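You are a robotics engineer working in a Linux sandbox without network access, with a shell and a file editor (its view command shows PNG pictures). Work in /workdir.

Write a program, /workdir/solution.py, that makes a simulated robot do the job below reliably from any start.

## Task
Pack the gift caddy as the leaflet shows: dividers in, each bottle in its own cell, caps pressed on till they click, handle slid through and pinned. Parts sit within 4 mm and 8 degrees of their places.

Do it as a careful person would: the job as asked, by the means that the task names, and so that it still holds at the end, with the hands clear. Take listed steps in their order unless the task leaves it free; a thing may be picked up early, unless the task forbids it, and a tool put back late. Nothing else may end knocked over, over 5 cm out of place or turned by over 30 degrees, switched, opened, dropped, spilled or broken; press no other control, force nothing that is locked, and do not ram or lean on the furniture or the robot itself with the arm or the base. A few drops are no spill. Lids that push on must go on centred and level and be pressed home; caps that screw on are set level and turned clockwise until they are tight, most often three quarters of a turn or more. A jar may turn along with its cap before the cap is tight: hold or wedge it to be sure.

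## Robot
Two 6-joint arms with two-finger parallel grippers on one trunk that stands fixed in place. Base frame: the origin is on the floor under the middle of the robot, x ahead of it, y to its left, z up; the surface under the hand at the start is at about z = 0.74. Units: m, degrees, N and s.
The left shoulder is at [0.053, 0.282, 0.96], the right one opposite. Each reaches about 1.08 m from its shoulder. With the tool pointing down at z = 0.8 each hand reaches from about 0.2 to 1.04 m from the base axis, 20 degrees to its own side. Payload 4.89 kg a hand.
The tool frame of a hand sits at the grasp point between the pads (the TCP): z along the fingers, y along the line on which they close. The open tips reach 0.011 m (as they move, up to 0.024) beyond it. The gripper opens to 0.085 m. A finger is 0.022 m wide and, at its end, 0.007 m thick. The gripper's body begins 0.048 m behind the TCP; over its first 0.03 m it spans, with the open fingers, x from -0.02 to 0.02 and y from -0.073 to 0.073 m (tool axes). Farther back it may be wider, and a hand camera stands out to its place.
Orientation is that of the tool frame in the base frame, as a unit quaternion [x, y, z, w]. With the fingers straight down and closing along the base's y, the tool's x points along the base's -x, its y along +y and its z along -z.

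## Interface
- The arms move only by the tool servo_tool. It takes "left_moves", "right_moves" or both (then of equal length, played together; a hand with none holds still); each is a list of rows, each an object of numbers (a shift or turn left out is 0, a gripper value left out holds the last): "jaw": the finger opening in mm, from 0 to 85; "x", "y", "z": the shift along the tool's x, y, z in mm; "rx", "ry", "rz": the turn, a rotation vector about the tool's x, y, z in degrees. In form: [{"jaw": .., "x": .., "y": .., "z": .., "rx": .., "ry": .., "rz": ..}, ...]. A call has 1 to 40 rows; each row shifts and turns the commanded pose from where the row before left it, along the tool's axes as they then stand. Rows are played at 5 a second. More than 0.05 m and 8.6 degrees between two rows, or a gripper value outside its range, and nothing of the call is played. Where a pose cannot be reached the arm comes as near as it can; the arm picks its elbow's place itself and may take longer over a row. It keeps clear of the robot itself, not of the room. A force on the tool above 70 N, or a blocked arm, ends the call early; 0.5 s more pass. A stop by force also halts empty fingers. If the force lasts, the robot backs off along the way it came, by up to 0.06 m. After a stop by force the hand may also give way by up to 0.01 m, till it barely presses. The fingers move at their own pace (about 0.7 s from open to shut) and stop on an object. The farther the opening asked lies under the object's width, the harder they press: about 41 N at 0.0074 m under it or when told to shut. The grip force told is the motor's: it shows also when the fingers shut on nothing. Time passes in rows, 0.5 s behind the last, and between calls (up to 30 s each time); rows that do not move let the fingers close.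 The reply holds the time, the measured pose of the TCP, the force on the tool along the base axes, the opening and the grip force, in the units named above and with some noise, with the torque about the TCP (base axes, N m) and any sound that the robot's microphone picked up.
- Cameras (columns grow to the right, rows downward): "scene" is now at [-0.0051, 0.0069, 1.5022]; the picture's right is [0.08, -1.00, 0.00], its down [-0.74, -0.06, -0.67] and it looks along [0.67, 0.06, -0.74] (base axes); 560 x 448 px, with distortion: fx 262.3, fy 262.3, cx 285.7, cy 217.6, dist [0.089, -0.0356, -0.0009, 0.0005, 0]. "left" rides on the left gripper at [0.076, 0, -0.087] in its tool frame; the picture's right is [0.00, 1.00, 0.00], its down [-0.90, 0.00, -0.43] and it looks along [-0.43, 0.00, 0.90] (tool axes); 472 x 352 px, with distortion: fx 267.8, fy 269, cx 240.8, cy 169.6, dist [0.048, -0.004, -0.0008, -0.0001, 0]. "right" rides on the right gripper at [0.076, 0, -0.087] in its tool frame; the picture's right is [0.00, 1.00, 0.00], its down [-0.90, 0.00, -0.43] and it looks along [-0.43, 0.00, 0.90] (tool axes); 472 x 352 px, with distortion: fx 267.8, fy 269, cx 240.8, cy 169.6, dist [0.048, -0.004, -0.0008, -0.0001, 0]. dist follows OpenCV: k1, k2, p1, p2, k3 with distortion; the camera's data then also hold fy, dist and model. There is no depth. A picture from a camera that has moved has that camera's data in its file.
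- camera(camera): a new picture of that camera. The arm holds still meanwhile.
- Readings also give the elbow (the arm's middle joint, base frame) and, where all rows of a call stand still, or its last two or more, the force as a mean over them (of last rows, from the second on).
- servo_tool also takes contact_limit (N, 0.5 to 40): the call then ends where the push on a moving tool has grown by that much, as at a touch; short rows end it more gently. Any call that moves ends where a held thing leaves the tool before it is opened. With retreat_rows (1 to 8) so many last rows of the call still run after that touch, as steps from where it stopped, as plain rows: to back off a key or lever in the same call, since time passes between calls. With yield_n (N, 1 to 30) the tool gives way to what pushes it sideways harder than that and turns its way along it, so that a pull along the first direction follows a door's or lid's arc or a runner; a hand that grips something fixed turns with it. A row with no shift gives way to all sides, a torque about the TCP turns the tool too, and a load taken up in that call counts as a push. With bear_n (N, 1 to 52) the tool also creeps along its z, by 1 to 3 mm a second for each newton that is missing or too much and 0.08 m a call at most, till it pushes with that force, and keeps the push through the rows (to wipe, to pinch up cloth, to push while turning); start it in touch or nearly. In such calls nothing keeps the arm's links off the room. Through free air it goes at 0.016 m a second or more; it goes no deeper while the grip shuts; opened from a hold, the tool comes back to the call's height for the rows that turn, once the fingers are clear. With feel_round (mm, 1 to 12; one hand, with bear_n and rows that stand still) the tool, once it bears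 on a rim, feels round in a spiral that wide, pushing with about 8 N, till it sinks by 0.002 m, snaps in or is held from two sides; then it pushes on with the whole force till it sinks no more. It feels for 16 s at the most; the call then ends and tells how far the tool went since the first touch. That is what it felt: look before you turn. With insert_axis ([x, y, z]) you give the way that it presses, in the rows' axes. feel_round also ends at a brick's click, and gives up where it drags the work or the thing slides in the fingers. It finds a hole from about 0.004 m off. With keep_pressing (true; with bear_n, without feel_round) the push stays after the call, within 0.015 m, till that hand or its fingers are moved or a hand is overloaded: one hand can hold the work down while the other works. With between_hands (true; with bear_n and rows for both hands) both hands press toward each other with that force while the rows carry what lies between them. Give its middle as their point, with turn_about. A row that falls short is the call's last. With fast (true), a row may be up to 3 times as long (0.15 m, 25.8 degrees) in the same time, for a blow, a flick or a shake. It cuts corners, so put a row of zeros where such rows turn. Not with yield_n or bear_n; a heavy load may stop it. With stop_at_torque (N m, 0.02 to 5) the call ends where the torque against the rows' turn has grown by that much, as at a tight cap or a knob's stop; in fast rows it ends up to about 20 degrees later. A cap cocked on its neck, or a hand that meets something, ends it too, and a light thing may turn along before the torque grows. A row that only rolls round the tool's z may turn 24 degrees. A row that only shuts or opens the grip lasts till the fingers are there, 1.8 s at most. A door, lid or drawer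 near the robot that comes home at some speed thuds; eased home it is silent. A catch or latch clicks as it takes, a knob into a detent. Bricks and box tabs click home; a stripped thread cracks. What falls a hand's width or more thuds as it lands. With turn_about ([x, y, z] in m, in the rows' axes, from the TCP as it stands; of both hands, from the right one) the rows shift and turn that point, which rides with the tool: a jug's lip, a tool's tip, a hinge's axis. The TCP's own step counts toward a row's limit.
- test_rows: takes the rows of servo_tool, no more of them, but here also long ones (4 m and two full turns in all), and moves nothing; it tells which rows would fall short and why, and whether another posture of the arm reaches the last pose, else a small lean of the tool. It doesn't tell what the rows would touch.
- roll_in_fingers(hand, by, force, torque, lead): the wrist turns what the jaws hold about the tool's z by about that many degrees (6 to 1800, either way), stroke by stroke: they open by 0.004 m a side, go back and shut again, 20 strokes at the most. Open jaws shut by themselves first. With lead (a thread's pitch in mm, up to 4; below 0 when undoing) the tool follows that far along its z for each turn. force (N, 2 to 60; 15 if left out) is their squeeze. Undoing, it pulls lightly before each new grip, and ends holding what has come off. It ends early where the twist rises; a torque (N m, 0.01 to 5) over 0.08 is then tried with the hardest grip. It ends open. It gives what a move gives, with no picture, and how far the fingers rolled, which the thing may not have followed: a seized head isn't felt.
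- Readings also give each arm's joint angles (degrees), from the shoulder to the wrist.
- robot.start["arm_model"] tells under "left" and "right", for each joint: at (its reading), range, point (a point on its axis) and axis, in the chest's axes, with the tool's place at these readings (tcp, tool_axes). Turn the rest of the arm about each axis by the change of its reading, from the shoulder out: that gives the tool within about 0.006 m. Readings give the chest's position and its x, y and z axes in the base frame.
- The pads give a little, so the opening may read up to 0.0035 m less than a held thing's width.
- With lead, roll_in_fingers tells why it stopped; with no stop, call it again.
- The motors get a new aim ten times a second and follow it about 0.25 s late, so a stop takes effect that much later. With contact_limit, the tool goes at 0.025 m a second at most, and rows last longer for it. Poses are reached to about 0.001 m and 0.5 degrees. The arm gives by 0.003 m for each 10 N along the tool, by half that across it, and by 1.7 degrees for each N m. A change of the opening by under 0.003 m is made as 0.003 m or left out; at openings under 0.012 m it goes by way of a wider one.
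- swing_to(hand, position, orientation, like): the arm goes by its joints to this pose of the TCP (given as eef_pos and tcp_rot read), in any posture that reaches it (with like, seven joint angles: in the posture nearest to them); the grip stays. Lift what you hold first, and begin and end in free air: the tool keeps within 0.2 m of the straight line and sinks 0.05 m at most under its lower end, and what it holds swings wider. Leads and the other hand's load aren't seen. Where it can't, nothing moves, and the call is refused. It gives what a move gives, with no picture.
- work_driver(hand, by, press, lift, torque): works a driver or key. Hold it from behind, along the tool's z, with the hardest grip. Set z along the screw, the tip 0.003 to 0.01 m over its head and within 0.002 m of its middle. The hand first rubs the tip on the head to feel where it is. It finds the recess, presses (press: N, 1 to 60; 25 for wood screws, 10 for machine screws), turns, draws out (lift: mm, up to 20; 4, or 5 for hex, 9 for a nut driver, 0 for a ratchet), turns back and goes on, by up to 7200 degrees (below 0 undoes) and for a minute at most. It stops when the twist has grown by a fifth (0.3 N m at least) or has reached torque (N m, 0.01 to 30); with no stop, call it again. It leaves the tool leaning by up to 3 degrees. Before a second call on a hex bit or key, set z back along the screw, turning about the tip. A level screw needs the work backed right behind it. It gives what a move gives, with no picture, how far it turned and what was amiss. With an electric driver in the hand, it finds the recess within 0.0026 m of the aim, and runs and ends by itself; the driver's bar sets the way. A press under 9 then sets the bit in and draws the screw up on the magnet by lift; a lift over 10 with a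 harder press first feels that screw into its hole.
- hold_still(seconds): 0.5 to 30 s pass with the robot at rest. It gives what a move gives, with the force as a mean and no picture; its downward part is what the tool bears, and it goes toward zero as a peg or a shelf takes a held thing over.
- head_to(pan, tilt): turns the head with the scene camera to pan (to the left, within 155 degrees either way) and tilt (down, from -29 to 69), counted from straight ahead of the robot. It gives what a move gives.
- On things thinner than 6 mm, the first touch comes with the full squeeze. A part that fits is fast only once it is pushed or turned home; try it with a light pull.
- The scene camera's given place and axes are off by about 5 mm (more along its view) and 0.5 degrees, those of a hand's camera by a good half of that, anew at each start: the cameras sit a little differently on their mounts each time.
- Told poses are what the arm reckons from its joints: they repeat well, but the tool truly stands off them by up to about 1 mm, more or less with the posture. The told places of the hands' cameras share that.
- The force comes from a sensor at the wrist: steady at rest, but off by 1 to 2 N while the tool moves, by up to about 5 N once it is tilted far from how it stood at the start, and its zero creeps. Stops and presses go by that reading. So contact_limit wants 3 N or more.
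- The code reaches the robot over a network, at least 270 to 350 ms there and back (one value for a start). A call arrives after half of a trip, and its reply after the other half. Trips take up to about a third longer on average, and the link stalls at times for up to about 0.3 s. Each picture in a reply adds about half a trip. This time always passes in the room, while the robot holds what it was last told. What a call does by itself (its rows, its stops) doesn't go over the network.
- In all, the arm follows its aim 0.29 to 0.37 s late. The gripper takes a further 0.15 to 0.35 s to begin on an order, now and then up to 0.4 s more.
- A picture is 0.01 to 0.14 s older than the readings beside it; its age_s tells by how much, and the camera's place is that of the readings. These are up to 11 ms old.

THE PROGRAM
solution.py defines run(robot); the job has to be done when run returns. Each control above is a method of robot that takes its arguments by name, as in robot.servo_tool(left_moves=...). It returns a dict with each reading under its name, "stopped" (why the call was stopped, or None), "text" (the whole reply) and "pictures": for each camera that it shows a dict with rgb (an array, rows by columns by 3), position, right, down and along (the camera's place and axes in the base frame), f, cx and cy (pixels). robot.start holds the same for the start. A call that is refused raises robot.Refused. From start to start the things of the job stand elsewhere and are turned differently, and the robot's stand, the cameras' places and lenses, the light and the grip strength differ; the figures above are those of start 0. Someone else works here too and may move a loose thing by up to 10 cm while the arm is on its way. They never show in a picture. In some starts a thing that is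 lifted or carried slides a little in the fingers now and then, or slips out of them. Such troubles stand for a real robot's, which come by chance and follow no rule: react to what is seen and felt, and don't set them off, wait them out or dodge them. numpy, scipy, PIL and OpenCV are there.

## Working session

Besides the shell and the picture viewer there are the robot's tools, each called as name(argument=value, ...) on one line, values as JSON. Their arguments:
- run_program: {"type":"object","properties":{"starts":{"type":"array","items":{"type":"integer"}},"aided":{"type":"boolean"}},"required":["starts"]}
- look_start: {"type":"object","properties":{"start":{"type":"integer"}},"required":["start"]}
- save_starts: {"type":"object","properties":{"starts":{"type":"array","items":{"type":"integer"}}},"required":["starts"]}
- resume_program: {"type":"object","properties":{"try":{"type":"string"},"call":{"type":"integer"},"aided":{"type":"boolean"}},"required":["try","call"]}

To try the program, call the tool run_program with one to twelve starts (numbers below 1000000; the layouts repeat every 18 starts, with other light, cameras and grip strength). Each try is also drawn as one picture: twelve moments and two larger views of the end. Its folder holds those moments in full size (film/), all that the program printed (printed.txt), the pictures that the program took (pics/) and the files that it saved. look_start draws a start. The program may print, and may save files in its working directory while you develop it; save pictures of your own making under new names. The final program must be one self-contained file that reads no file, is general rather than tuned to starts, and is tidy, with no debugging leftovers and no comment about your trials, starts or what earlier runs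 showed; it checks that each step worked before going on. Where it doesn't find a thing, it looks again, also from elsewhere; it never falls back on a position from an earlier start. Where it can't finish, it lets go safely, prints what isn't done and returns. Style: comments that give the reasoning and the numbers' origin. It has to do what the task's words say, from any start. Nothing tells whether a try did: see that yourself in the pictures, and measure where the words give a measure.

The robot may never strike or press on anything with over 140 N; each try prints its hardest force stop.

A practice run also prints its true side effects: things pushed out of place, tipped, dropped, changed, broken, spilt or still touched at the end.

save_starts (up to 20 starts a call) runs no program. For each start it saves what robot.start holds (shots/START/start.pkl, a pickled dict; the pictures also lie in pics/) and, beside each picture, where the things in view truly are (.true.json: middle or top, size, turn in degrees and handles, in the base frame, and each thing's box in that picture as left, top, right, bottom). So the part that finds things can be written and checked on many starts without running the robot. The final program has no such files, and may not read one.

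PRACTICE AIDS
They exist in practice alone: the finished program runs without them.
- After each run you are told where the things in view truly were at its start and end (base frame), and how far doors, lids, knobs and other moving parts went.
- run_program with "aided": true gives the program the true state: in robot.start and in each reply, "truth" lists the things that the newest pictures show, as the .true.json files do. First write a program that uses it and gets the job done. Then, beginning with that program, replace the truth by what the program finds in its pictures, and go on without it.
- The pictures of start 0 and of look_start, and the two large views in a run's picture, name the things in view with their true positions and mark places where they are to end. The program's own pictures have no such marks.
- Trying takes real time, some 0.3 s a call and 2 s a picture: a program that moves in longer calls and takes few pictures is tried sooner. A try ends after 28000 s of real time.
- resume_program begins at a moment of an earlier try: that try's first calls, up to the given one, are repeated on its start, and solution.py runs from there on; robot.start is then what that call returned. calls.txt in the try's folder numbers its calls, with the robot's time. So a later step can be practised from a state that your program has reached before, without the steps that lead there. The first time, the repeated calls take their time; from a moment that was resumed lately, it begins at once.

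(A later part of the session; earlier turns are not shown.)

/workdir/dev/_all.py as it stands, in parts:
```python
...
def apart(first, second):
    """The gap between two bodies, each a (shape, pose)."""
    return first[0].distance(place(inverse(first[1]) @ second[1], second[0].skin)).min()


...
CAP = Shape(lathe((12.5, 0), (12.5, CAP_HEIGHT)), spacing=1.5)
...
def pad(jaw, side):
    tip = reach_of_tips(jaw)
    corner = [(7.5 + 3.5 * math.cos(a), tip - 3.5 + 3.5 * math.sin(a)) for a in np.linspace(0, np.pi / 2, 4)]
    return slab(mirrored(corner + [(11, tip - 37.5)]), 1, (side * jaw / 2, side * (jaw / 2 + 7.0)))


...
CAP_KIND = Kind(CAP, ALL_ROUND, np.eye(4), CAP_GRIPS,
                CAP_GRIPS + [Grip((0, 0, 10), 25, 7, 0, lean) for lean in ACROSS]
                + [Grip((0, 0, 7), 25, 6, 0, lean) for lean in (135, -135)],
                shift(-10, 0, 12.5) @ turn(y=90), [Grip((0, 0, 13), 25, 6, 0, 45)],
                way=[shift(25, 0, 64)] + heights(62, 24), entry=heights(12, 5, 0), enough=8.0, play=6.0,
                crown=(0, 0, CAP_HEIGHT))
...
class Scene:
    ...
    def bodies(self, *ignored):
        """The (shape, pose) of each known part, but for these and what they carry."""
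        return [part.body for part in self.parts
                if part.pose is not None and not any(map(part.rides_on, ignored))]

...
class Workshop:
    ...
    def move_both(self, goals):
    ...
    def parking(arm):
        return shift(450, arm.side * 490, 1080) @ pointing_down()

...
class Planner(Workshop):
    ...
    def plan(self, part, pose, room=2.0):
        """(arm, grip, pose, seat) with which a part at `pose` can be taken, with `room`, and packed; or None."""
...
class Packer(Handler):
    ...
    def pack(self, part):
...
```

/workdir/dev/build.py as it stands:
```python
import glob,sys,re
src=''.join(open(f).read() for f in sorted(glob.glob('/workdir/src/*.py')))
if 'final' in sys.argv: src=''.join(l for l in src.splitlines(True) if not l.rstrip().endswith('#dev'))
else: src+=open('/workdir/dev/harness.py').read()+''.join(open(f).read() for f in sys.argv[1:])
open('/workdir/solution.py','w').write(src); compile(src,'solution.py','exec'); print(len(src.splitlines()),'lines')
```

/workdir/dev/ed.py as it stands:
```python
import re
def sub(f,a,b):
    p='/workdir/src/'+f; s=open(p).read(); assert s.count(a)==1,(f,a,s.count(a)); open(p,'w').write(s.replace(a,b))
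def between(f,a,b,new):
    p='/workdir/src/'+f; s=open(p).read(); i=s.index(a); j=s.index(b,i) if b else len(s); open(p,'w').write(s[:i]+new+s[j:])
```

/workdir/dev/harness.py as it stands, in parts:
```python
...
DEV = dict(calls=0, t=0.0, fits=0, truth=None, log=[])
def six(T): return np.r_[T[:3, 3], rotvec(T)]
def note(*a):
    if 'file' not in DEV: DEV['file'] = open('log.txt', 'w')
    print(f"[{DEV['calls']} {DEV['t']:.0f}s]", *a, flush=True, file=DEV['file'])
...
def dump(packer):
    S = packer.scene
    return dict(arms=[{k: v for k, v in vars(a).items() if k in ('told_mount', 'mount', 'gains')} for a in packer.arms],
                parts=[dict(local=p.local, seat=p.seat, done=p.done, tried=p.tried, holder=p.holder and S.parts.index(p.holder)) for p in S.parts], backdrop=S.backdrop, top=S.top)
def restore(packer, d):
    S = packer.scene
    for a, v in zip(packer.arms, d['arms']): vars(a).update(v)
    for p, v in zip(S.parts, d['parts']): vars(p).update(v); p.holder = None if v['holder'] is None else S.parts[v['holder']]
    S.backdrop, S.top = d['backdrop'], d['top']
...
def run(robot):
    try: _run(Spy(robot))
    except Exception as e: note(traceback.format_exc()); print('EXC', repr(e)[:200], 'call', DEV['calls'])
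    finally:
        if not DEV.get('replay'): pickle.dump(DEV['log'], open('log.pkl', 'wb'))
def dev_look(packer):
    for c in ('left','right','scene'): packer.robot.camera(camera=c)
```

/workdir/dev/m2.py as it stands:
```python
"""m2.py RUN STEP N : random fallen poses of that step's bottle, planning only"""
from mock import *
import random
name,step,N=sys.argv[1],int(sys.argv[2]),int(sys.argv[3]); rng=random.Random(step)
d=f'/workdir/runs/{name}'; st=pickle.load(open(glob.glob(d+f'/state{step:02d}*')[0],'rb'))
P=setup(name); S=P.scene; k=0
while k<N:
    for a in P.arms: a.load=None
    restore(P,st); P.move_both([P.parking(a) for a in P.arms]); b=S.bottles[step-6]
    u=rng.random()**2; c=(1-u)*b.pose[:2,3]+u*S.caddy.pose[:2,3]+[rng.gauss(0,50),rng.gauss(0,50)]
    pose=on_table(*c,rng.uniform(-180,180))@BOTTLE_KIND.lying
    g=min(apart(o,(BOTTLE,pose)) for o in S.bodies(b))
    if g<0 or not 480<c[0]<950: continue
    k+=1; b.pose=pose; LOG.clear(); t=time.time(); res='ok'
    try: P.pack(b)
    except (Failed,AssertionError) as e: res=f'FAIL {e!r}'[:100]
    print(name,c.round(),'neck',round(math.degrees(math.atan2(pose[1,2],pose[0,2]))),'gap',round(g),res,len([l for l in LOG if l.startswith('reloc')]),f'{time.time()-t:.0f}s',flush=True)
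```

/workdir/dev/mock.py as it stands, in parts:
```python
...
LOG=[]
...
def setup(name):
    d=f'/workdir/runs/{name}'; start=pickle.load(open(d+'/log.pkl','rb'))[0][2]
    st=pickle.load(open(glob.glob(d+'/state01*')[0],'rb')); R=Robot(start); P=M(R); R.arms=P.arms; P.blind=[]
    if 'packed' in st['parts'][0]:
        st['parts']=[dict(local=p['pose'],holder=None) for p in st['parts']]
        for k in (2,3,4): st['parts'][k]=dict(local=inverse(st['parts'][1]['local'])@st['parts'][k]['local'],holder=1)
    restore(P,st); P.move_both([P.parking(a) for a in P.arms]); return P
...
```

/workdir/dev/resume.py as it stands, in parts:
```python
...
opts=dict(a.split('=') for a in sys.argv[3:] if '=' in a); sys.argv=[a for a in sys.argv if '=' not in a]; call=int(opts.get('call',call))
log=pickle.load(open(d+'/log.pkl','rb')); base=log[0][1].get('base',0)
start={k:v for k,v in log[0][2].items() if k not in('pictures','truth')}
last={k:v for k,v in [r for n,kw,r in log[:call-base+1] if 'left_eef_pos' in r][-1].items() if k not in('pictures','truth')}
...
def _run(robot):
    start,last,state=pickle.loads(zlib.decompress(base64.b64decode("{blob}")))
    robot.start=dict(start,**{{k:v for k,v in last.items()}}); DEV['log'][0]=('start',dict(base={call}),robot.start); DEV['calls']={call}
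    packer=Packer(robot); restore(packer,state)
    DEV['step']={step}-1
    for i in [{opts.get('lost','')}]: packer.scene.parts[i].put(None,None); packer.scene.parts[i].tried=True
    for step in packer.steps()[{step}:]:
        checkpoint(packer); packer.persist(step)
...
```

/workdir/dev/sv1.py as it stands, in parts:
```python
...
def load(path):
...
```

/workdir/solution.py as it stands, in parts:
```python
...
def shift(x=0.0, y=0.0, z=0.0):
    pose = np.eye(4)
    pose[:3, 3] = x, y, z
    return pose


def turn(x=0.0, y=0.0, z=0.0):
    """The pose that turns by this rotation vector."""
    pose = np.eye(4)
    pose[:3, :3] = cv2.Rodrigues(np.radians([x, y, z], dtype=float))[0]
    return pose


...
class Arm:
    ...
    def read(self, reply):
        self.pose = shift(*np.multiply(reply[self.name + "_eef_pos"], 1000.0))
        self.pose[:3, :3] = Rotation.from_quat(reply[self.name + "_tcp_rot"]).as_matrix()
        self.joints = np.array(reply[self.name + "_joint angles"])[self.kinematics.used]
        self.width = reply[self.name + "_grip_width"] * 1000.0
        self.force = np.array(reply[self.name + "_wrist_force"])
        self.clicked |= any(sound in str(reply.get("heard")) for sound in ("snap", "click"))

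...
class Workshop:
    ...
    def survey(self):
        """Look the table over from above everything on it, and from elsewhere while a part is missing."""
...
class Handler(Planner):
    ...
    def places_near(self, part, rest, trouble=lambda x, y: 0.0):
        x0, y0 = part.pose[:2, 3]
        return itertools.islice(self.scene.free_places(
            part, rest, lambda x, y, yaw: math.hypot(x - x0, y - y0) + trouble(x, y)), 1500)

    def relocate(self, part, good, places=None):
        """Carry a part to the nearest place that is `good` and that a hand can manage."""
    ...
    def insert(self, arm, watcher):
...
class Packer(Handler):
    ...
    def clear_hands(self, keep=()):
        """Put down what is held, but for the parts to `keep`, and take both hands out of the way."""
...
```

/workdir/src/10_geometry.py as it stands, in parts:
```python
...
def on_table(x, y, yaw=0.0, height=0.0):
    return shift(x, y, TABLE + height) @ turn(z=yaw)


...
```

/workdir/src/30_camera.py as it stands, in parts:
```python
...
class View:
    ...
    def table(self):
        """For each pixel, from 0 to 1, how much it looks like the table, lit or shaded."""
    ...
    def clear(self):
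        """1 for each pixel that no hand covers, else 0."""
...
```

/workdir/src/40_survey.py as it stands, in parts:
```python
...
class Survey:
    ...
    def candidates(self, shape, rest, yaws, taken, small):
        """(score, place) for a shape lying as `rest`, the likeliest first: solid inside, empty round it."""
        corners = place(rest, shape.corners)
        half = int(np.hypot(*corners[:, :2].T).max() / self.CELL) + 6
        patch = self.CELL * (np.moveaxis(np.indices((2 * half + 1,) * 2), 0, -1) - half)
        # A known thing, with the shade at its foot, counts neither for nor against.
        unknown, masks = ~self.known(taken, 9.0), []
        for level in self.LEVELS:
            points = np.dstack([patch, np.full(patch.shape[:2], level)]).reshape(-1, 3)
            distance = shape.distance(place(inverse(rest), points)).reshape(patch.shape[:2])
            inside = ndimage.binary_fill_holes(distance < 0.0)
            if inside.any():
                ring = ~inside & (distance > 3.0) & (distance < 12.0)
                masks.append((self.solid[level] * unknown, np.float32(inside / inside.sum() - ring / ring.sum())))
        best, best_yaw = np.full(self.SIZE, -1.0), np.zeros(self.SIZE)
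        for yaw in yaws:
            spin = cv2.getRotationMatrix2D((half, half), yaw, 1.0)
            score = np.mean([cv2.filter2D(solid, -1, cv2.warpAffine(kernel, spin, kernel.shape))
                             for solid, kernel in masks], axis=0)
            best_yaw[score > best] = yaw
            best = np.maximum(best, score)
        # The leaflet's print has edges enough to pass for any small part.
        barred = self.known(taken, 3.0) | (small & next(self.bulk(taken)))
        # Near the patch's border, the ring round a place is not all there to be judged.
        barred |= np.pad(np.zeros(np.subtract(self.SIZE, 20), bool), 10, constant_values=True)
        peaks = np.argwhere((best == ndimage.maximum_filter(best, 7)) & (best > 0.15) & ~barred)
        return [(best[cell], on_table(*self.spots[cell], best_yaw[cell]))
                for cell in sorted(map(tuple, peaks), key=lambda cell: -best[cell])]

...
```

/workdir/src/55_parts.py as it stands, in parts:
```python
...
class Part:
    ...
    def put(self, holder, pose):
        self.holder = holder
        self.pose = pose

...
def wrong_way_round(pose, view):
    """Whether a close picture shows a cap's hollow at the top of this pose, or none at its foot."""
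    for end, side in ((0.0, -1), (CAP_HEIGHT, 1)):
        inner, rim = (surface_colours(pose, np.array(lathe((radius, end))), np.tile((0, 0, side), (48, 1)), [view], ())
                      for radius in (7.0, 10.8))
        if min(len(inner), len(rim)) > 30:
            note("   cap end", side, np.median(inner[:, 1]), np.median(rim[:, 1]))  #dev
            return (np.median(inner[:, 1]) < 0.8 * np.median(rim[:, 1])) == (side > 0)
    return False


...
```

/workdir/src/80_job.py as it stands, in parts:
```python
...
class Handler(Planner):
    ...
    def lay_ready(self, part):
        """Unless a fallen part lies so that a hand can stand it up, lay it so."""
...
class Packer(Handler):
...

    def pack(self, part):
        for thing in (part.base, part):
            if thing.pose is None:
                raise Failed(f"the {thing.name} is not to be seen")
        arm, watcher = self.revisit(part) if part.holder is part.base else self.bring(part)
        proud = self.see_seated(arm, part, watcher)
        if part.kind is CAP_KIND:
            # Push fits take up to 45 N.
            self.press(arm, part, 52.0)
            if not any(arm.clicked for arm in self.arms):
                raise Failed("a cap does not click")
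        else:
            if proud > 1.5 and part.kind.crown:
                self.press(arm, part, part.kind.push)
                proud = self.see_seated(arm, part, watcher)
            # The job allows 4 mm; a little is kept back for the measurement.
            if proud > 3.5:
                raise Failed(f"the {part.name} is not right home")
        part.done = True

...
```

```bash
cd /workdir && python3 - <<'E'
import sys; sys.path.insert(0,'dev')
from ed import *
sub('55_parts.py','''            note("   cap end", side, np.median(inner[:, 1]), np.median(rim[:, 1]))  #dev
''','''            note("   cap end", side, np.median(inner[:, 1]), np.median(rim[:, 1]))  #dev
            # The top is as bright in its middle as at its rim; the hollow has 0.6 of that at most.
''')
p='dev/harness.py'; s=open(p).read()
s=s.replace("""        if not DEV.get('replay'): pickle.dump(DEV['log'], open('log.pkl', 'wb'))""","""        if not DEV.get('replay'):
            pickle.dump(DEV['log'], open('log.pkl', 'wb'))
            pickle.dump([(n, kw, {k: v for k, v in r.items() if k != 'pictures'}) for n, kw, r in DEV['log']], open('readings.pkl', 'wb'))""")
open(p,'w').write(s)
p='dev/mock.py'; s=open(p).read()
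s=s.replace("start=pickle.load(open(d+'/log.pkl','rb'))[0][2]","start=pickle.load(open(([f for f in (d+'/readings.pkl',d+'/log.pkl') if os.path.exists(f)]+['/workdir/runs/010_start0/log.pkl'])[0],'rb'))[0][2]")
open(p,'w').write(s)
p='dev/resume.py'; s=open(p).read()
s=s.replace("open(d+'/log.pkl','rb')","open(d+('/readings.pkl' if glob.glob(d+'/readings.pkl') else '/log.pkl'),'rb')")
open(p,'w').write(s)
E
cat > dev/x_upside.py <<'E'

_steps = Packer.steps
def steps(self):
    all_ = _steps(self)
    def upend():
        self.clear_hands(); self.survey()
        cap = self.scene.caps[0]
        rest = shift(z=20) @ turn(y=180)
        try:
            self.relocate(cap, lambda pose: True, self.places_near(cap, rest))
        except Failed as e:
            print('inject', e)
        note('UPENDED', six(cap.pose) if cap.pose is not None else None)
        cap.put(None, None); cap.tried = True
    return all_[:12] + [upend, all_[12], self.clear_hands]
Packer.steps = steps
E
python3 dev/build.py dev/_resume.py dev/x_upside.py; grep -c "base=196" solution.py
```

```text
2168 lines
1
```

resume_program(try="022_start74", call=196)

```text
start 74: the program ran to its end; ended at 669 s after 95 calls; force stops 0; side effects: none; picture: runs/024_start74/film.png
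truly, at the start (base frame, m): gift caddy middle [0.536, 0.078, 0.825], turned 1.0 degrees; long divider middle [0.545, 0.299, 0.771], turned -101.0 degrees; short divider middle [0.511, 0.306, 0.771], turned -101.0 degrees; short divider middle [0.476, 0.312, 0.771], turned -101.0 degrees; purple soy miniature middle [0.485, -0.034, 0.802], turned -113.0 degrees; red chilli oil miniature middle [0.681, -0.103, 0.802], turned 46.0 degrees; yellow sesame oil miniature middle [0.806, 0.099, 0.802], turned -80.0 degrees; blue vinegar miniature middle [0.672, -0.343, 0.802], turned -136.0 degrees; green pepper oil miniature middle [0.774, -0.235, 0.802], turned -79.0 degrees; white rice wine miniature middle [0.594, -0.029, 0.802], turned -63.0 degrees; caddy handle middle [0.676, 0.263, 0.748], turned 55.0 degrees; handle pin middle [0.67, 0.073, 0.749], turned 50.0 degrees; gift cap middle [0.709, -0.039, 0.75], turned -117.0 degrees; gift cap middle [0.513, -0.127, 0.75], turned 13.0 degrees; gift cap middle [0.605, -0.186, 0.75], turned -85.0 degrees; gift cap middle [0.715, -0.28, 0.75], turned -167.0 degrees
truly, at the end (base frame, m): gift caddy middle [0.536, 0.09, 0.825], turned -165.0 degrees; long divider middle [0.536, 0.09, 0.773], turned -165.0 degrees; short divider middle [0.558, 0.095, 0.773], turned -75.0 degrees; short divider middle [0.513, 0.084, 0.773], turned -75.0 degrees; purple soy miniature middle [0.573, 0.125, 0.81], turned -113.0 degrees; red chilli oil miniature middle [0.531, 0.112, 0.81], turned 106.0 degrees; yellow sesame oil miniature middle [0.485, 0.1, 0.81], turned 131.0 degrees; blue vinegar miniature middle [0.588, 0.079, 0.81], turned -107.0 degrees; green pepper oil miniature middle [0.541, 0.065, 0.81], turned -64.0 degrees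; white rice wine miniature middle [0.498, 0.054, 0.81], turned -63.0 degrees; caddy handle middle [0.676, 0.263, 0.748], turned 55.0 degrees; handle pin middle [0.67, 0.073, 0.749], turned 50.0 degrees; gift cap middle [0.709, -0.039, 0.75], turned -117.0 degrees; gift cap middle [0.513, -0.127, 0.75], turned 13.0 degrees; gift cap middle [0.605, -0.186, 0.75], turned -85.0 degrees; gift cap middle [0.715, -0.28, 0.75], turned -167.0 degrees
inject the cap cannot be brought to a better place
Setback: the cap is not to be seen.
```

```bash
cd /workdir/dev && cat > m3.py <<'E'
"""m3.py RUN STEP N : random fallen poses of that step's cap, planning only"""
from mock import *
import random
name,step,N=sys.argv[1],int(sys.argv[2]),int(sys.argv[3]); rng=random.Random(step)
d=f'/workdir/runs/{name}'; st=pickle.load(open(glob.glob(d+f'/state{step:02d}*')[0],'rb'))
P=setup(name); S=P.scene; k=0
while k<N:
    for a in P.arms: a.load=None
    restore(P,st); P.move_both([P.parking(a) for a in P.arms]); b=S.caps[step-12]
    u=rng.random()**2; c=(1-u)*b.pose[:2,3]+u*S.caddy.pose[:2,3]+[rng.gauss(0,40),rng.gauss(0,40)]
    up=k%2==0
    pose=on_table(*c,rng.uniform(-180,180))@(shift(z=20)@turn(y=180) if up else CAP_KIND.lying)
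    g=min(apart(o,(CAP,pose)) for o in S.bodies(b))
    if g<0 or not 480<c[0]<950: continue
    k+=1; b.pose=pose; LOG.clear(); t=time.time(); res='ok'
    try: P.pack(b)
    except (Failed,AssertionError) as e: res=f'FAIL {e!r}'[:100]
    print(name,c.round(),'upside' if up else 'lying',round(math.degrees(math.atan2(pose[1,2],pose[0,2]))),'gap',round(g),res,len([l for l in LOG if l.startswith('reloc')]),f'{time.time()-t:.0f}s',flush=True)
E
(timeout 500 python3 m3.py 022_start74 12 10 > /tmp/m3a.txt 2>&1 &) ; sleep 3; timeout 500 python3 m2.py 022_start70 8 8; cat /tmp/m3a.txt
```

```text
022_start70 [ 666. -131.] neck 74 gap 9 ok 2 3s
022_start70 [594. -24.] neck -2 gap 28 ok 2 3s
022_start70 [ 651. -147.] neck -96 gap 4 ok 1 2s
022_start70 [635. -86.] neck 145 gap 24 ok 2 3s
022_start70 [672. -77.] neck 177 gap 11 ok 1 3s
022_start70 [ 605. -169.] neck 58 gap 4 ok 2 3s
022_start70 [ 632. -159.] neck -77 gap 2 ok 1 2s
022_start70 [ 662. -125.] neck 95 gap 16 ok 2 3s
022_start74 [ 508. -187.] upside -129 gap 35 ok 2 9s
022_start74 [ 519. -181.] lying 112 gap 29 ok 1 8s
```

```bash
sleep 100; cat /tmp/m3a.txt
```

```text
022_start74 [ 508. -187.] upside -129 gap 35 ok 2 9s
022_start74 [ 519. -181.] lying 112 gap 29 ok 1 8s
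022_start74 [498. -94.] upside 58 gap 11 ok 2 10s
022_start74 [ 519. -188.] lying 146 gap 33 ok 1 8s
022_start74 [ 548. -217.] upside 67 gap 39 ok 2 9s
022_start74 [ 582. -226.] lying -147 gap 20 ok 1 8s
022_start74 [562. -54.] upside 114 gap 63 ok 2 9s
022_start74 [ 604. -148.] lying 168 gap 12 FAIL Failed('no hand can take the cap where it is') 0 2s
022_start74 [530. -82.] upside -95 gap 24 ok 2 9s
022_start74 [ 560. -241.] lying 7 gap 43 ok 2 8s
```

```bash
cd /workdir && python3 - <<'E'
import sys; sys.path.insert(0,'dev')
from ed import *
sub('80_job.py','''    def pack(self, part):
        for thing in''','''    def choose_cap(self, part):
        """Caps are all alike, so one that has fallen or is hemmed in is left till the others are gone."""
        for other in [part] + self.scene.caps:
            if other.holder is None and other.pose is not None:
                part.pose, other.pose = other.pose, part.pose
                if self.plan(part, part.pose):
                    return
                part.pose, other.pose = other.pose, part.pose

    def pack(self, part):
        if part.kind is CAP_KIND and part.holder is None:
            self.choose_cap(part)
        for thing in''')
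E
cat > dev/x_upside.py <<'E'

_steps = Packer.steps
Packer.choose_cap = lambda self, part: None
def steps(self):
    all_ = _steps(self)
    def upend():
        self.clear_hands(); self.survey()
        cap = self.scene.caps[0]
        rest = shift(z=20) @ turn(y=180)
        try:
            raising = CAP_KIND.raising
            CAP_KIND.raising = CAP_KIND.spare[-2:]
            self.lay_ready(cap)
            CAP_KIND.raising = raising
            self.relocate(cap, lambda pose: True, self.places_near(cap, rest))
        except Failed as e:
            print('inject', e)
        note('UPENDED', six(cap.pose) if cap.pose is not None else None)
        cap.put(None, None); cap.tried = True
    return all_[:12] + [upend, all_[12], self.clear_hands]
Packer.steps = steps
E
python3 dev/build.py dev/_resume.py dev/x_upside.py; grep -n "cap end\|relocate\|TROUBLE\|UPEND" runs/024_start74/log.txt
```

```text
2184 lines
61:[219 510s] UPENDED [ 560.6 -113.6  752.5  -61.    74.2   61. ]
63:[219 510s] TROUBLE the cap is not to be seen
123:[244 550s] relocate cap [ 590. -120.] -180 right
126:[246 568s]    cap end -1 47.42936897277832 95.16038513183594
135:[256 587s]    cap end -1 66.28116989135742 114.27837753295898
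138:[256 587s] relocate cap [ 595. -120.] 15 right
141:[258 595s]    cap end 1 67.27259826660156 69.87946701049805
150:[268 617s]    cap end 1 157.1650390625 158.59758758544922
154:[270 623s]    cap end 1 161.0634002685547 162.00859832763672
```

resume_program(try="022_start74", call=196)

```text
start 74: the program ran to its end; ended at 853 s after 195 calls; force stops 0; side effects: caddy cap5 on the floor; picture: runs/025_start74/film.png
truly, at the start (base frame, m): gift caddy middle [0.536, 0.078, 0.825], turned 1.0 degrees; long divider middle [0.545, 0.299, 0.771], turned -101.0 degrees; short divider middle [0.511, 0.306, 0.771], turned -101.0 degrees; short divider middle [0.476, 0.312, 0.771], turned -101.0 degrees; purple soy miniature middle [0.485, -0.034, 0.802], turned -113.0 degrees; red chilli oil miniature middle [0.681, -0.103, 0.802], turned 46.0 degrees; yellow sesame oil miniature middle [0.806, 0.099, 0.802], turned -80.0 degrees; blue vinegar miniature middle [0.672, -0.343, 0.802], turned -136.0 degrees; green pepper oil miniature middle [0.774, -0.235, 0.802], turned -79.0 degrees; white rice wine miniature middle [0.594, -0.029, 0.802], turned -63.0 degrees; caddy handle middle [0.676, 0.263, 0.748], turned 55.0 degrees; handle pin middle [0.67, 0.073, 0.749], turned 50.0 degrees; gift cap middle [0.709, -0.039, 0.75], turned -117.0 degrees; gift cap middle [0.513, -0.127, 0.75], turned 13.0 degrees; gift cap middle [0.605, -0.186, 0.75], turned -85.0 degrees; gift cap middle [0.715, -0.28, 0.75], turned -167.0 degrees
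truly, at the end (base frame, m): 
inject no hand can take the cap where it is
Setback: the cap is not to be seen.
Setback: no hand can take the cap where it is.
Setback: no hand can take the cap where it is.
Setback: no hand can take the cap where it is.
Setback: no hand can take the cap where it is.
Setback: no hand can take the cap where it is.
EXC Failed('a step failed 6 times') call 391
```

```bash
cd /workdir && grep -n "cap end\|relocate\|TROUBLE\|UPEND\|grasp\|down \|said\|spot cap\|survey" runs/025_start74/log.txt | head -60
```

```text
5:[198 486s]    said ['heard: thud, thud, thud']
27:[219 511s]   spot cap 0.52 0.53 376 [1053.7  214.5]
38:[219 511s]   spot cap 0.5 0.35 235 [392.7 262.6]
49:[219 511s]   spot cap 0.49 0.24 122 [ 360.5 -156.1]
60:[219 511s]   spot cap 0.49 0.25 168 [ 391.6 -106.1]
71:[219 511s]   spot cap 0.44 0.49 347 [1071.2  395. ]
82:[219 511s]   spot cap 0.44 0.45 322 [1070.1  411.1]
93:[219 511s]   spot cap 0.43 0.65 326 [1082.7  333.2]
104:[219 511s]   spot cap 0.42 0.55 196 [1101.  -206.6]
115:[219 511s]   spot cap 0.39 0.2 172 [413.3 321.1]
126:[219 511s]   spot cap 0.39 0.6 144 [457.3 706.5]
137:[219 511s]   spot cap 0.38 0.46 382 [987.4 224.2]
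148:[219 511s]   spot cap 0.37 0.21 159 [392.6 129. ]
159:[219 511s]   spot cap 0.37 0.27 183 [391.8 -85.2]
170:[219 511s]   spot cap 0.37 0.23 190 [ 392.5 -234.9]
181:[219 511s]   spot cap 0.36 0.45 339 [1047.8  214.9]
192:[219 511s]   spot cap 0.36 0.51 344 [1036.7 -181.1]
203:[219 511s]   spot cap 0.36 0.49 409 [1004.9  124.4]
214:[219 511s]   spot cap 0.35 0.55 456 [922.2  93. ]
225:[219 511s]   spot cap 0.35 0.39 74 [519.8 703.2]
236:[219 511s]   spot cap 0.34 0.27 202 [412.9 164.3]
247:[219 511s]   spot cap 0.33 0.2 165 [ 391.8 -186.3]
258:[219 511s]   spot cap 0.33 0.47 294 [1053.9  179. ]
269:[219 511s]   spot cap 0.33 0.19 125 [391.4   3.6]
280:[219 511s]   spot cap 0.33 0.28 187 [391.5  84.9]
291:[219 511s]   spot cap 0.33 0.53 310 [1072.5   78.2]
292:[219 511s] survey: missing ['cap']
314:[241 568s]   spot cap 0.62 0.39 324 [393.  275.1]
325:[241 568s]   spot cap 0.59 0.5 424 [1054.3  214.4]
336:[241 568s]   spot cap 0.54 0.62 410 [1054.   214.1]
347:[241 568s]   spot cap 0.54 0.31 223 [ 402.2 -119.5]
358:[241 568s]   spot cap 0.5 0.53 355 [999.9 216.3]
369:[241 568s]   spot cap 0.49 0.27 228 [393.3 163.3]
380:[241 568s]   spot cap 0.48 0.45 318 [1090.5  414.6]
391:[241 568s]   spot cap 0.48 0.49 351 [1091.4  385. ]
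402:[241 568s]   spot cap 0.47 0.31 258 [ 391.9 -234.5]
413:[241 568s]   spot cap 0.47 0.42 204 [443.9 702.7]
424:[241 568s]   spot cap 0.45 0.59 473 [913.9  99.2]
435:[241 568s]   spot cap 0.43 0.46 246 [1046.8  112. ]
446:[241 568s]   spot cap 0.4 0.74 436 [1109.   335.8]
447:[241 568s] survey: missing []
448:[241 568s] UPENDED [1109.   335.8  752.5  -74.4   65.8   74.4]
450:[241 568s] TROUBLE the cap is not to be seen
474:[266 627s]   spot cap 0.52 0.51 427 [1053.3  215. ]
485:[266 627s]   spot cap 0.51 0.23 166 [413.  218.5]
496:[266 627s]   spot cap 0.51 0.3 199 [ 411.5 -105.7]
507:[266 627s]   spot cap 0.47 0.18 95 [ 359.9 -155.6]
518:[266 627s]   spot cap 0.46 0.48 322 [1071.4  392.2]
529:[266 627s]   spot cap 0.45 0.35 239 [403.7 254.7]
540:[266 627s]   spot cap 0.43 0.21 160 [392.9 162.2]
551:[266 627s]   spot cap 0.41 0.63 329 [1082.9  333.3]
562:[266 627s]   spot cap 0.39 0.24 148 [404.2 -46.6]
573:[266 627s]   spot cap 0.39 0.62 217 [1098.2 -205.6]
584:[266 627s]   spot cap 0.39 0.5 396 [998.8 116.7]
595:[266 627s]   spot cap 0.39 0.21 144 [ 404.2 -193.7]
606:[266 627s]   spot cap 0.38 0.46 390 [986.5 215.6]
617:[266 627s]   spot cap 0.37 0.56 136 [457.4 707.6]
628:[266 627s]   spot cap 0.37 0.52 440 [1053.   215.1]
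639:[266 627s]   spot cap 0.37 0.23 184 [ 403.6 -244.3]
650:[266 627s]   spot cap 0.36 0.29 241 [392.1 118.2]
```

```bash
cd /workdir && head -8 runs/025_start74/log.txt | cut -c1-200; head -6 runs/024_start74/log.txt | cut -c1-200; grep -n "\[19[0-9] \|\[18[5-9] " runs/022_start74/log.txt | cut -c1-200 | head -30; sed -n 190,200p runs/022_start74/calls.txt; head -5 runs/025_start74/calls.txt;  sed -n 190,200p runs/025_start74/calls.txt; sed -n 190,200p runs/024_start74/calls.txt
```

```text
[196 0s] === step 12
[196 0s]   travel left [ 450.  490. 1080.] room 40 h 0 False [0. 0.]
[196 0s]   travel right [ 450. -490. 1080.] room 40 h 185 False [0. 0.]
[196 0s]   travel right [ 450. -490. 1080.] room 40 h 185 False [0. 0.]
[198 486s]    said ['heard: thud, thud, thud']
[219 511s]     fit1 caddy 0.87/1852 moved [ 0.5 -0.7 -0.   0.   0.   0.1] spread [0.1 0.1 0.  0.  0.  0.1]
[219 511s]     fit2 rack 0.94/723 moved [ 0.  -0.1  0.   0.   0.  -0.1] spread [0.1 0.1 0.  0.  0.  0.1]
[219 511s]     fit3 cap 0.94/731 moved [ 0.1 -0.1  0.   0.   0.   0. ] spread [0.1 0.1 0.  0.  0.  0. ]
[196 0s] === step 12
[196 0s]   travel left [ 450.  490. 1080.] room 40 h 0 False [0. 0.]
[196 0s]   travel right [ 450. -490. 1080.] room 40 h 185 False [0. 0.]
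[196 0s]   travel right [ 450. -490. 1080.] room 40 h 185 False [0. 0.]
[219 510s]     fit1 caddy 0.83/1755 moved [ 0.5 -0.7 -0.   0.   0.   0.1] spread [0.1 0.1 0.  0.  0.  0.1]
[219 510s]     fit2 rack 0.94/725 moved [-0.  -0.1  0.   0.   0.  -0.1] spread [0.1 0.1 0.  0.  0.  0.1]
326:[185 448s]    stop left stopped in row 5 (left hand): the force on the tool changed by as much as w [ 0.1  0.1 -1.5]
327:[185 448s]   end [-0.2 -0.4  3.4  0.   0.1  0.2] [ 0.1  0.1 -1.5]
328:[188 451s]     fit170 caddy 0.97/176 moved [ 0.1 -0.   0.1  0.  -0.1 -0. ] spread [0.6 0.2 0.8 0.1 0.2 0.1]
329:[188 451s]     fit171 yellow bottle 0.89/235 moved [ 0.9 -0.2  1.1 -0.   0.   0. ] spread [0.4 0.1 1.  0.  0.  0. ]
330:[188 451s]     fit172 yellow bottle 0.89/235 moved [ 0.7 -0.2 -6.3 -0.   0.   0. ] spread [0.5 0.1 1.2 0.  0.  0. ]
331:[188 451s]   seated yellow bottle [ 0.9 -0.2  1.1 -0.   0.   0. ]
332:[188 451s] === step 12
333:[188 451s] plan cap 7.0 right
334:[188 451s]   travel left [ 450.  490. 1080.] room 21 h 185 False [0. 0.]
335:[189 463s]   travel right [ 541.3 -203.3  827.1] room 40 h 185 False [0. 0.]
336:[191 467s]     fit173 cap 0.96/154 moved [-0.5  0.6  0.   0.   0.   0. ] spread [0.1 0.1 0.  0.  0.  0. ]
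337:[194 474s]   grasp [ 0.2  0.3 -0.4 -0.3  0.  -0.1] w 24.8 [-0.8 -0.1  0.4]
338:[195 476s]   travel right [610.2  90.3 946.2] room 16 h 185 False [0. 0.]
339:[196 479s]    said ['heard: thud']
340:[196 479s]    stop right stopped in row 9 (right hand): the held thing left the tool; the commanded  [-0.3 -0.5 -0.4]
341:[196 479s] TROUBLE the cap slipped out of the fingers
342:[199 479s]   travel left [ 450.  490. 1080.] room 40 h 0 False [0. 0.]
343:[199 479s]   travel right [ 450. -490. 1080.] room 40 h 185 False [0. 0.]
344:[199 479s]   travel right [ 450. -490. 1080.] room 40 h 185 False [0. 0.]
190 467.0 s servo_tool
191 467.3 s camera
192 469.1 s servo_tool
193 471.8 s servo_tool
194 473.6 s servo_tool
195 475.8 s servo_tool
196 478.7 s servo_tool
197 479.0 s camera
198 479.5 s camera
199 480.0 s camera
200 483.6 s servo_tool
1 1.9 s servo_tool
2 2.3 s camera
3 2.8 s camera
4 5.8 s servo_tool
5 6.1 s camera
190 467.0 s servo_tool
191 467.3 s camera
192 469.1 s servo_tool
193 471.8 s servo_tool
194 473.6 s servo_tool
195 475.8 s servo_tool
196 480.1 s servo_tool
197 483.6 s servo_tool
198 486.0 s servo_tool
199 486.4 s camera
200 486.9 s camera
190 467.0 s servo_tool
191 467.3 s camera
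192 469.1 s servo_tool
193 471.8 s servo_tool
194 473.6 s servo_tool
195 475.8 s servo_tool
196 478.7 s servo_tool
197 482.2 s servo_tool
198 484.9 s servo_tool
199 485.3 s camera
200 485.9 s camera
```

View /workdir/runs/025_start74/film.png

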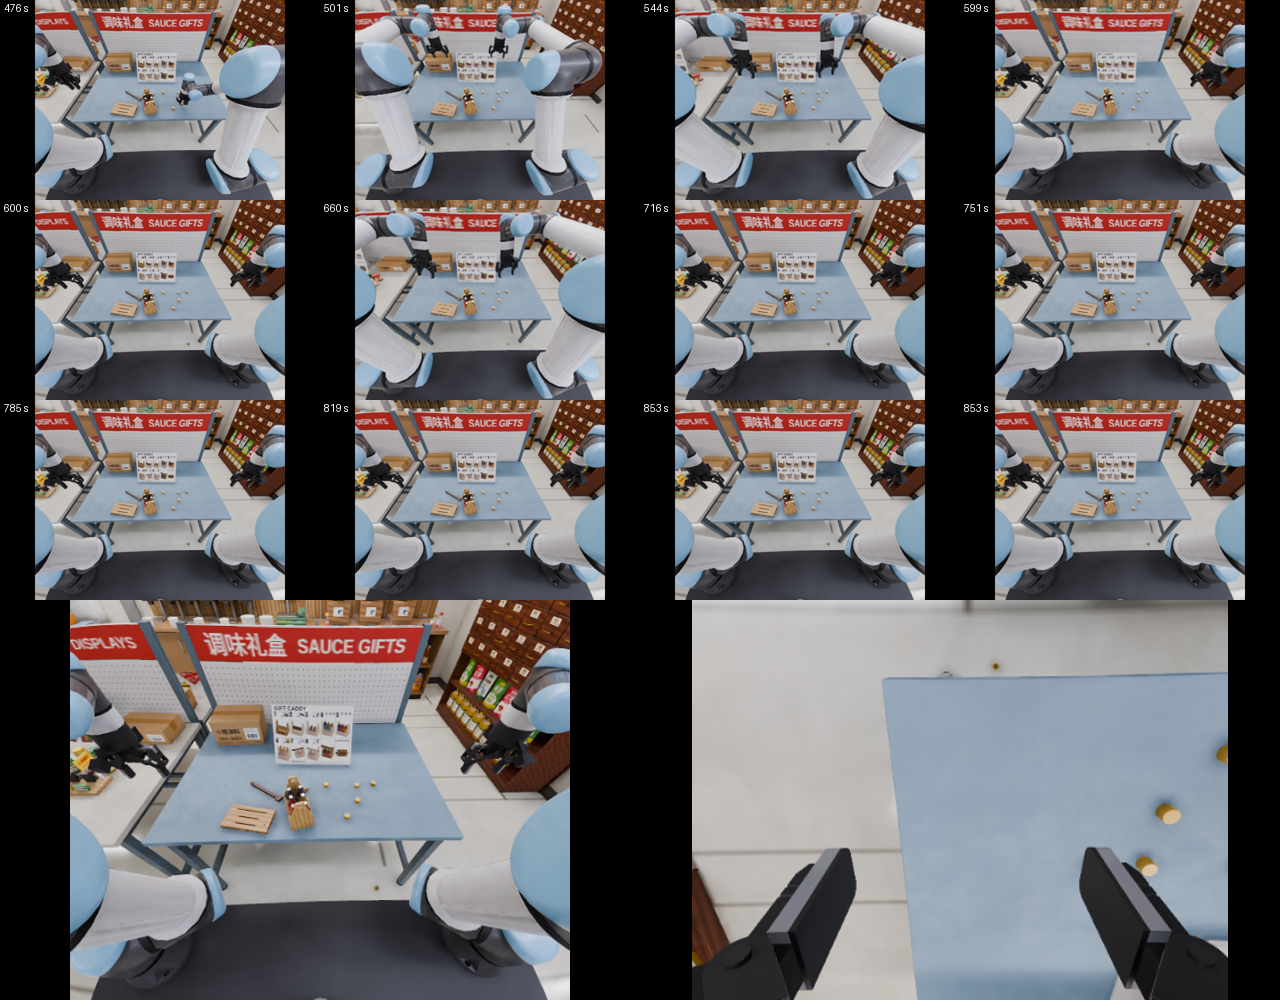

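```bash
cd /workdir && python3 - <<'E'
import sys; sys.path.insert(0,'dev')
from ed import *
sub('40_survey.py','''        # Near the patch's border, the ring round a place is not all there to be judged.
        barred |= np.pad(np.zeros(np.subtract(self.SIZE, 20), bool), 10, constant_values=True)
''','''        # Near the patch's border, the ring round a place is not all there to be judged.
        barred |= np.pad(np.zeros(np.subtract(self.SIZE, 20), bool), 10, constant_values=True)
        # Beyond the hands' reach there is only the clutter behind the table.
        barred |= np.linalg.norm(self.spots, axis=-1) > 1040.0
''')
p='dev/resume.py'; s=open(p).read()
s=s.replace("log=pickle.load(open(d+('/readings.pkl' if glob.glob(d+'/readings.pkl') else '/log.pkl'),'rb'));","log=pickle.load(open((glob.glob(d+'/readings.pkl')+glob.glob(d+'/log.pkl')+['/workdir/runs/010_start0/log.pkl'])[0],'rb'));")
s=s.replace("    robot.start=dict(start,**{{k:v for k,v in last.items()}});","    last=robot.robot.hold_still(seconds=0.5) if {not glob.glob(d+'/*[sg].pkl')} else last\n    robot.start=dict(start,**{{k:v for k,v in last.items()}});")
open(p,'w').write(s)
E
cat > dev/x_upside.py <<'E'

_steps = Packer.steps
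Packer.choose_cap = lambda self, part: None
def steps(self):
    all_ = _steps(self)
    def upend():
        cap = self.scene.caps[0]
        rest = shift(z=20) @ turn(y=180)
        try:
            raising = CAP_KIND.raising
            self.relocate(cap, lambda pose: True, self.places_near(cap, CAP_KIND.lying))
            CAP_KIND.raising = CAP_KIND.spare[-2:]
            self.lay_ready(cap)
            CAP_KIND.raising = raising
            self.relocate(cap, lambda pose: True, self.places_near(cap, rest))
        except Failed as e:
            print('inject', e)
        note('UPENDED', six(cap.pose) if cap.pose is not None else None)
        cap.put(None, None); cap.tried = True
    return all_[:12] + [upend, all_[12], self.clear_hands]
Packer.steps = steps
E
cat runs/022_start7[0-9]/printed.txt | head -30; grep -L TROUBLE runs/022_*/log.txt; python3 - <<'E'
import pickle,numpy as np
a=pickle.load(open('/workdir/runs/010_start0/log.pkl','rb'))[0][2]; b=pickle.load(open('/workdir/runs/023_start74/log.pkl','rb'))[0][2]
print(a['arm_model']['left']); print(b['arm_model']['left'])
E
```

```text
The caddy is packed.
Setback: the pin is not where it was.
The caddy is packed.
Setback: the caddy is not where it was.
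The caddy is packed.
Setback: the pin slipped out of the fingers.
Setback: the pin slipped out of the fingers.
The caddy is packed.
Setback: the cap slipped out of the fingers.
Setback: the cap is not where it was.
Setback: the cap is not where it was.
Setback: the cap is not where it was.
Setback: the cap is not where it was.
Setback: the cap is not where it was.
Giving up, as a step failed 6 times.
Not packed: cap, cap, cap, cap, cap, cap, handle, pin.
The caddy is packed.
The caddy is packed.
The caddy is packed.
The caddy is packed.
The caddy is packed.
runs/022_start68/log.txt
runs/022_start70/log.txt
runs/022_start75/log.txt
runs/022_start76/log.txt
runs/022_start77/log.txt
runs/022_start78/log.txt
runs/022_start79/log.txt
{'at': [2.77, -6.18, 0.0, 105.45, 99.29, 89.98, 2.79], 'range': [[-170.0, 170.0], [-95.0, 112.0], [0.0, 0.0], [2.0, 164.0], [-66.0, 273.0], [-170.0, 170.0], [-175.0, 175.0]], 'point': [[0.06, 0.42, 0.0], [0.0533, 0.2822, 0.0], [0.0533, 0.2822, 0.0], [0.0139, 0.4152, 0.4225], [0.4004, 0.3965, 0.3594], [0.3942, 0.2697, 0.3594], [0.4942, 0.2648, 0.2594]], 'axis': [[0.0, 0.0, -1.0], [0.0483, 0.9988, 0.0], [0.0, 0.0, 0.0], [0.0483, 0.9988, 0.0], [-0.0483, -0.9988, 0.0], [0.9988, -0.0483, 0.0003], [-0.0003, 0.0003, 1.0]], 'slides': [False, False, False, False, False, False, False], 'tcp': [0.4942, 0.2648, 0.1174], 'tool_axes': [[-1.0, -0.0004, -0.0003], [-0.0004, 1.0, -0.0003], [0.0003, -0.0003, -1.0]]}
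{'at': [8.43, 20.25, 0.0, 79.53, 99.78, 90.04, 8.23], 'range': [[-170.0, 170.0], [-95.0, 112.0], [0.0, 0.0], [2.0, 164.0], [-66.0, 273.0], [-170.0, 170.0], [-175.0, 175.0]], 'point': [[0.06, 0.42, 0.0], [0.0398, 0.2835, 0.0], [0.0398, 0.2835, 0.0], [0.2045, 0.3915, 0.3987], [0.5866, 0.3349, 0.3321], [0.568, 0.2092, 0.3321], [0.6669, 0.1946, 0.2321]], 'axis': [[0.0, 0.0, -1.0], [0.1466, 0.9892, 0.0], [0.0, 0.0, 0.0], [0.1466, 0.9892, 0.0], [-0.1466, -0.9892, 0.0], [0.9892, -0.1466, -0.0001], [0.0, -0.0007, 1.0]], 'slides': [False, False, False, False, False, False, False], 'tcp': [0.6669, 0.1947, 0.09], 'tool_axes': [[-1.0, 0.0035, 0.0], [0.0035, 1.0, 0.0007], [0.0, 0.0007, -1.0]]}
```

```bash
cd /workdir && python3 dev/resume.py 022_start70 12 dev/x_upside.py && tail -32 solution.py | cut -c1-160 | head -14
```

```text
2187 lines
resume 022_start70 call 186

import zlib
def _run(robot):
    start,last,state=pickle.loads(zlib.decompress(base64.b64decode("eJztnXtgX2V5x3+FgqioOFCrMo3KJijU9JJeaGl+a4G0tNSCtFDCJb2kpLS0tU3lIkiYoiABAgTXqdMwlZuIoOBgreaH
    last=robot.robot.hold_still(seconds=0.5) if True else last
    robot.start=dict(start,**{k:v for k,v in last.items()}); DEV['log'][0]=('start',dict(base=186),robot.start); DEV['calls']=186
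    packer=Packer(robot); restore(packer,state)
    DEV['step']=12-1
    for i in []: packer.scene.parts[i].put(None,None); packer.scene.parts[i].tried=True
    for step in packer.steps()[12:]:
        checkpoint(packer); packer.persist(step)

_steps = Packer.steps
Packer.choose_cap = lambda self, part: None
```

resume_program(try="022_start70", call=186)

```text
start 70: the program ran to its end; ended at 751 s after 142 calls; force stops 0; side effects: none; picture: runs/026_start70/film.png
truly, at the start (base frame, m): gift caddy middle [0.812, 0.118, 0.825], turned -136.0 degrees; long divider middle [0.734, 0.406, 0.771], turned -93.0 degrees; short divider middle [0.699, 0.407, 0.771], turned -93.0 degrees; short divider middle [0.664, 0.409, 0.771], turned -93.0 degrees; purple soy miniature middle [0.718, -0.128, 0.802], turned -148.0 degrees; red chilli oil miniature middle [0.795, -0.303, 0.802], turned -50.0 degrees; yellow sesame oil miniature middle [0.83, -0.071, 0.802], turned 153.0 degrees; blue vinegar miniature middle [0.689, -0.267, 0.802], turned -165.0 degrees; green pepper oil miniature middle [0.852, -0.159, 0.802], turned -54.0 degrees; white rice wine miniature middle [0.641, -0.137, 0.802], turned -17.0 degrees; caddy handle middle [0.881, 0.461, 0.748], turned 133.0 degrees; handle pin middle [0.722, 0.257, 0.749], turned 59.0 degrees; gift cap middle [0.963, -0.108, 0.75], turned 71.0 degrees; gift cap middle [0.874, -0.351, 0.75], turned -47.0 degrees; gift cap middle [0.738, -0.025, 0.75], turned 174.0 degrees; gift cap middle [0.62, -0.214, 0.75], turned -40.0 degrees
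truly, at the end (base frame, m): gift caddy middle [0.658, 0.104, 0.825], turned -89.0 degrees; short divider middle [0.657, 0.127, 0.773], turned 1.0 degrees; purple soy miniature middle [0.633, 0.15, 0.81], turned -72.0 degrees; red chilli oil miniature middle [0.635, 0.103, 0.81], turned -95.0 degrees; yellow sesame oil miniature middle [0.636, 0.058, 0.81], turned -102.0 degrees; blue vinegar miniature middle [0.68, 0.15, 0.81], turned -59.0 degrees; green pepper oil miniature middle [0.683, 0.102, 0.81], turned -143.0 degrees; white rice wine miniature middle [0.683, 0.059, 0.81], turned 58.0 degrees; caddy handle middle [0.881, 0.461, 0.748], turned 133.0 degrees; handle pin middle [0.722, 0.257, 0.749], turned 59.0 degrees; gift cap middle [0.68, 0.15, 0.865], turned -136.0 degrees; gift cap middle [0.874, -0.351, 0.75], turned -47.0 degrees; gift cap middle [0.738, -0.025, 0.75], turned 174.0 degrees; gift cap middle [0.62, -0.214, 0.75], turned -40.0 degrees; gift cap middle [0.99, -0.221, 0.75], turned -93.0 degrees; gift cap middle [0.781, -0.237, 0.75], turned -142.0 degrees
Setback: the cap is not to be seen.
Setback: a cap lies the other way round.
```

```bash
cd /workdir && grep -n "cap end\|relocate\|TROUBLE\|UPEND\|grasp\|down \|said\|survey" runs/026_start70/log.txt | cut -c1-150 | head -60
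```

```text
2:[186 0s] relocate cap [ 890. -105.] -63 right
5:[188 470s]    cap end 1 160.69590759277344 161.81446838378906
6:[191 476s]   grasp [ 0.6  0.3  0.4 -0.1  0.   0.2] w 24.9 [ 1.2  0.8 -1. ]
11:[195 488s]   down [-1.1 -0.3  0.  -0.1 -0.   0.1] [0.8 0.  3.9]
13:[198 491s]    cap end 1 96.00318145751953 94.32993698120117
14:[198 491s] relocate cap [880. -95.] 27 right
17:[200 494s]    cap end 1 120.67345809936523 123.18194580078125
18:[203 500s]   grasp [-0.1  0.4 -0.4 -0.1 -0.1 -0. ] w 24.9 [-0.6 -0.5  0.2]
24:[207 510s]   down [-0.2  0.2 -0.1  0.2 -0.1  0. ] [-0.3 -0.5  0.2]
26:[210 514s]    cap end 1 114.29271697998047 119.0842399597168
27:[210 514s] relocate cap [880. -90.] 90 left
31:[216 530s]   grasp [-0.5 -0.9 -0.4 -0.2 -0.  -0.1] w 25.2 [ 2.5 -0.3  0.2]
37:[220 541s]   down [-0.7  0.1 -0.5 -0.   0.1 -0.1] [ 3.1 -0.3  0.2]
39:[223 545s]    cap end -1 56.498226165771484 148.86609649658203
40:[223 545s] UPENDED [879.8 -90.9 760.  127.3 127.3   0. ]
42:[223 545s] TROUBLE the cap is not to be seen
101:[249 578s] survey: missing []
105:[251 597s]    cap end 1 33.576961517333984 166.3653793334961
106:[251 597s] TROUBLE a cap lies the other way round
120:[277 630s] survey: missing []
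122:[277 630s] relocate cap [880. -80.] 27 left
125:[279 640s]    cap end -1 60.90588188171387 163.84173583984375
126:[282 647s]   grasp [-0.2 -0.3  0.3  0.2 -0.   0.3] w 24.9 [ 2.5 -0.5 -0.5]
132:[286 658s]   down [-0.  -0.4  0.1  0.2  0.1  0.1] [ 2.5 -0.8  0.3]
136:[289 661s] relocate cap [880. -75.] -75 right
140:[292 674s]    cap end 1 90.21936798095703 88.98050689697266
141:[295 681s]   grasp [ 0.2  0.4  0.8  0.   0.  -0.1] w 24.9 [ 0.8  0.5 -1.6]
147:[299 691s]   down [-0.2  0.   1.1  0.1  0.3 -0.1] [ 0.3  0.8 -1.1]
149:[302 695s]    cap end 1 162.23690032958984 163.82015228271484
153:[304 701s]    cap end 1 177.10189056396484 175.2261505126953
154:[307 708s]   grasp [-0.3  0.3 -0.1  0.2  0.2  0.2] w 24.9 [-1.1 -0.2 -0.3]
176:[325 745s]    said ['heard: snap']
```

```bash
cd /workdir && python3 dev/build.py && cp -r src src_027
```

```text
2155 lines
```

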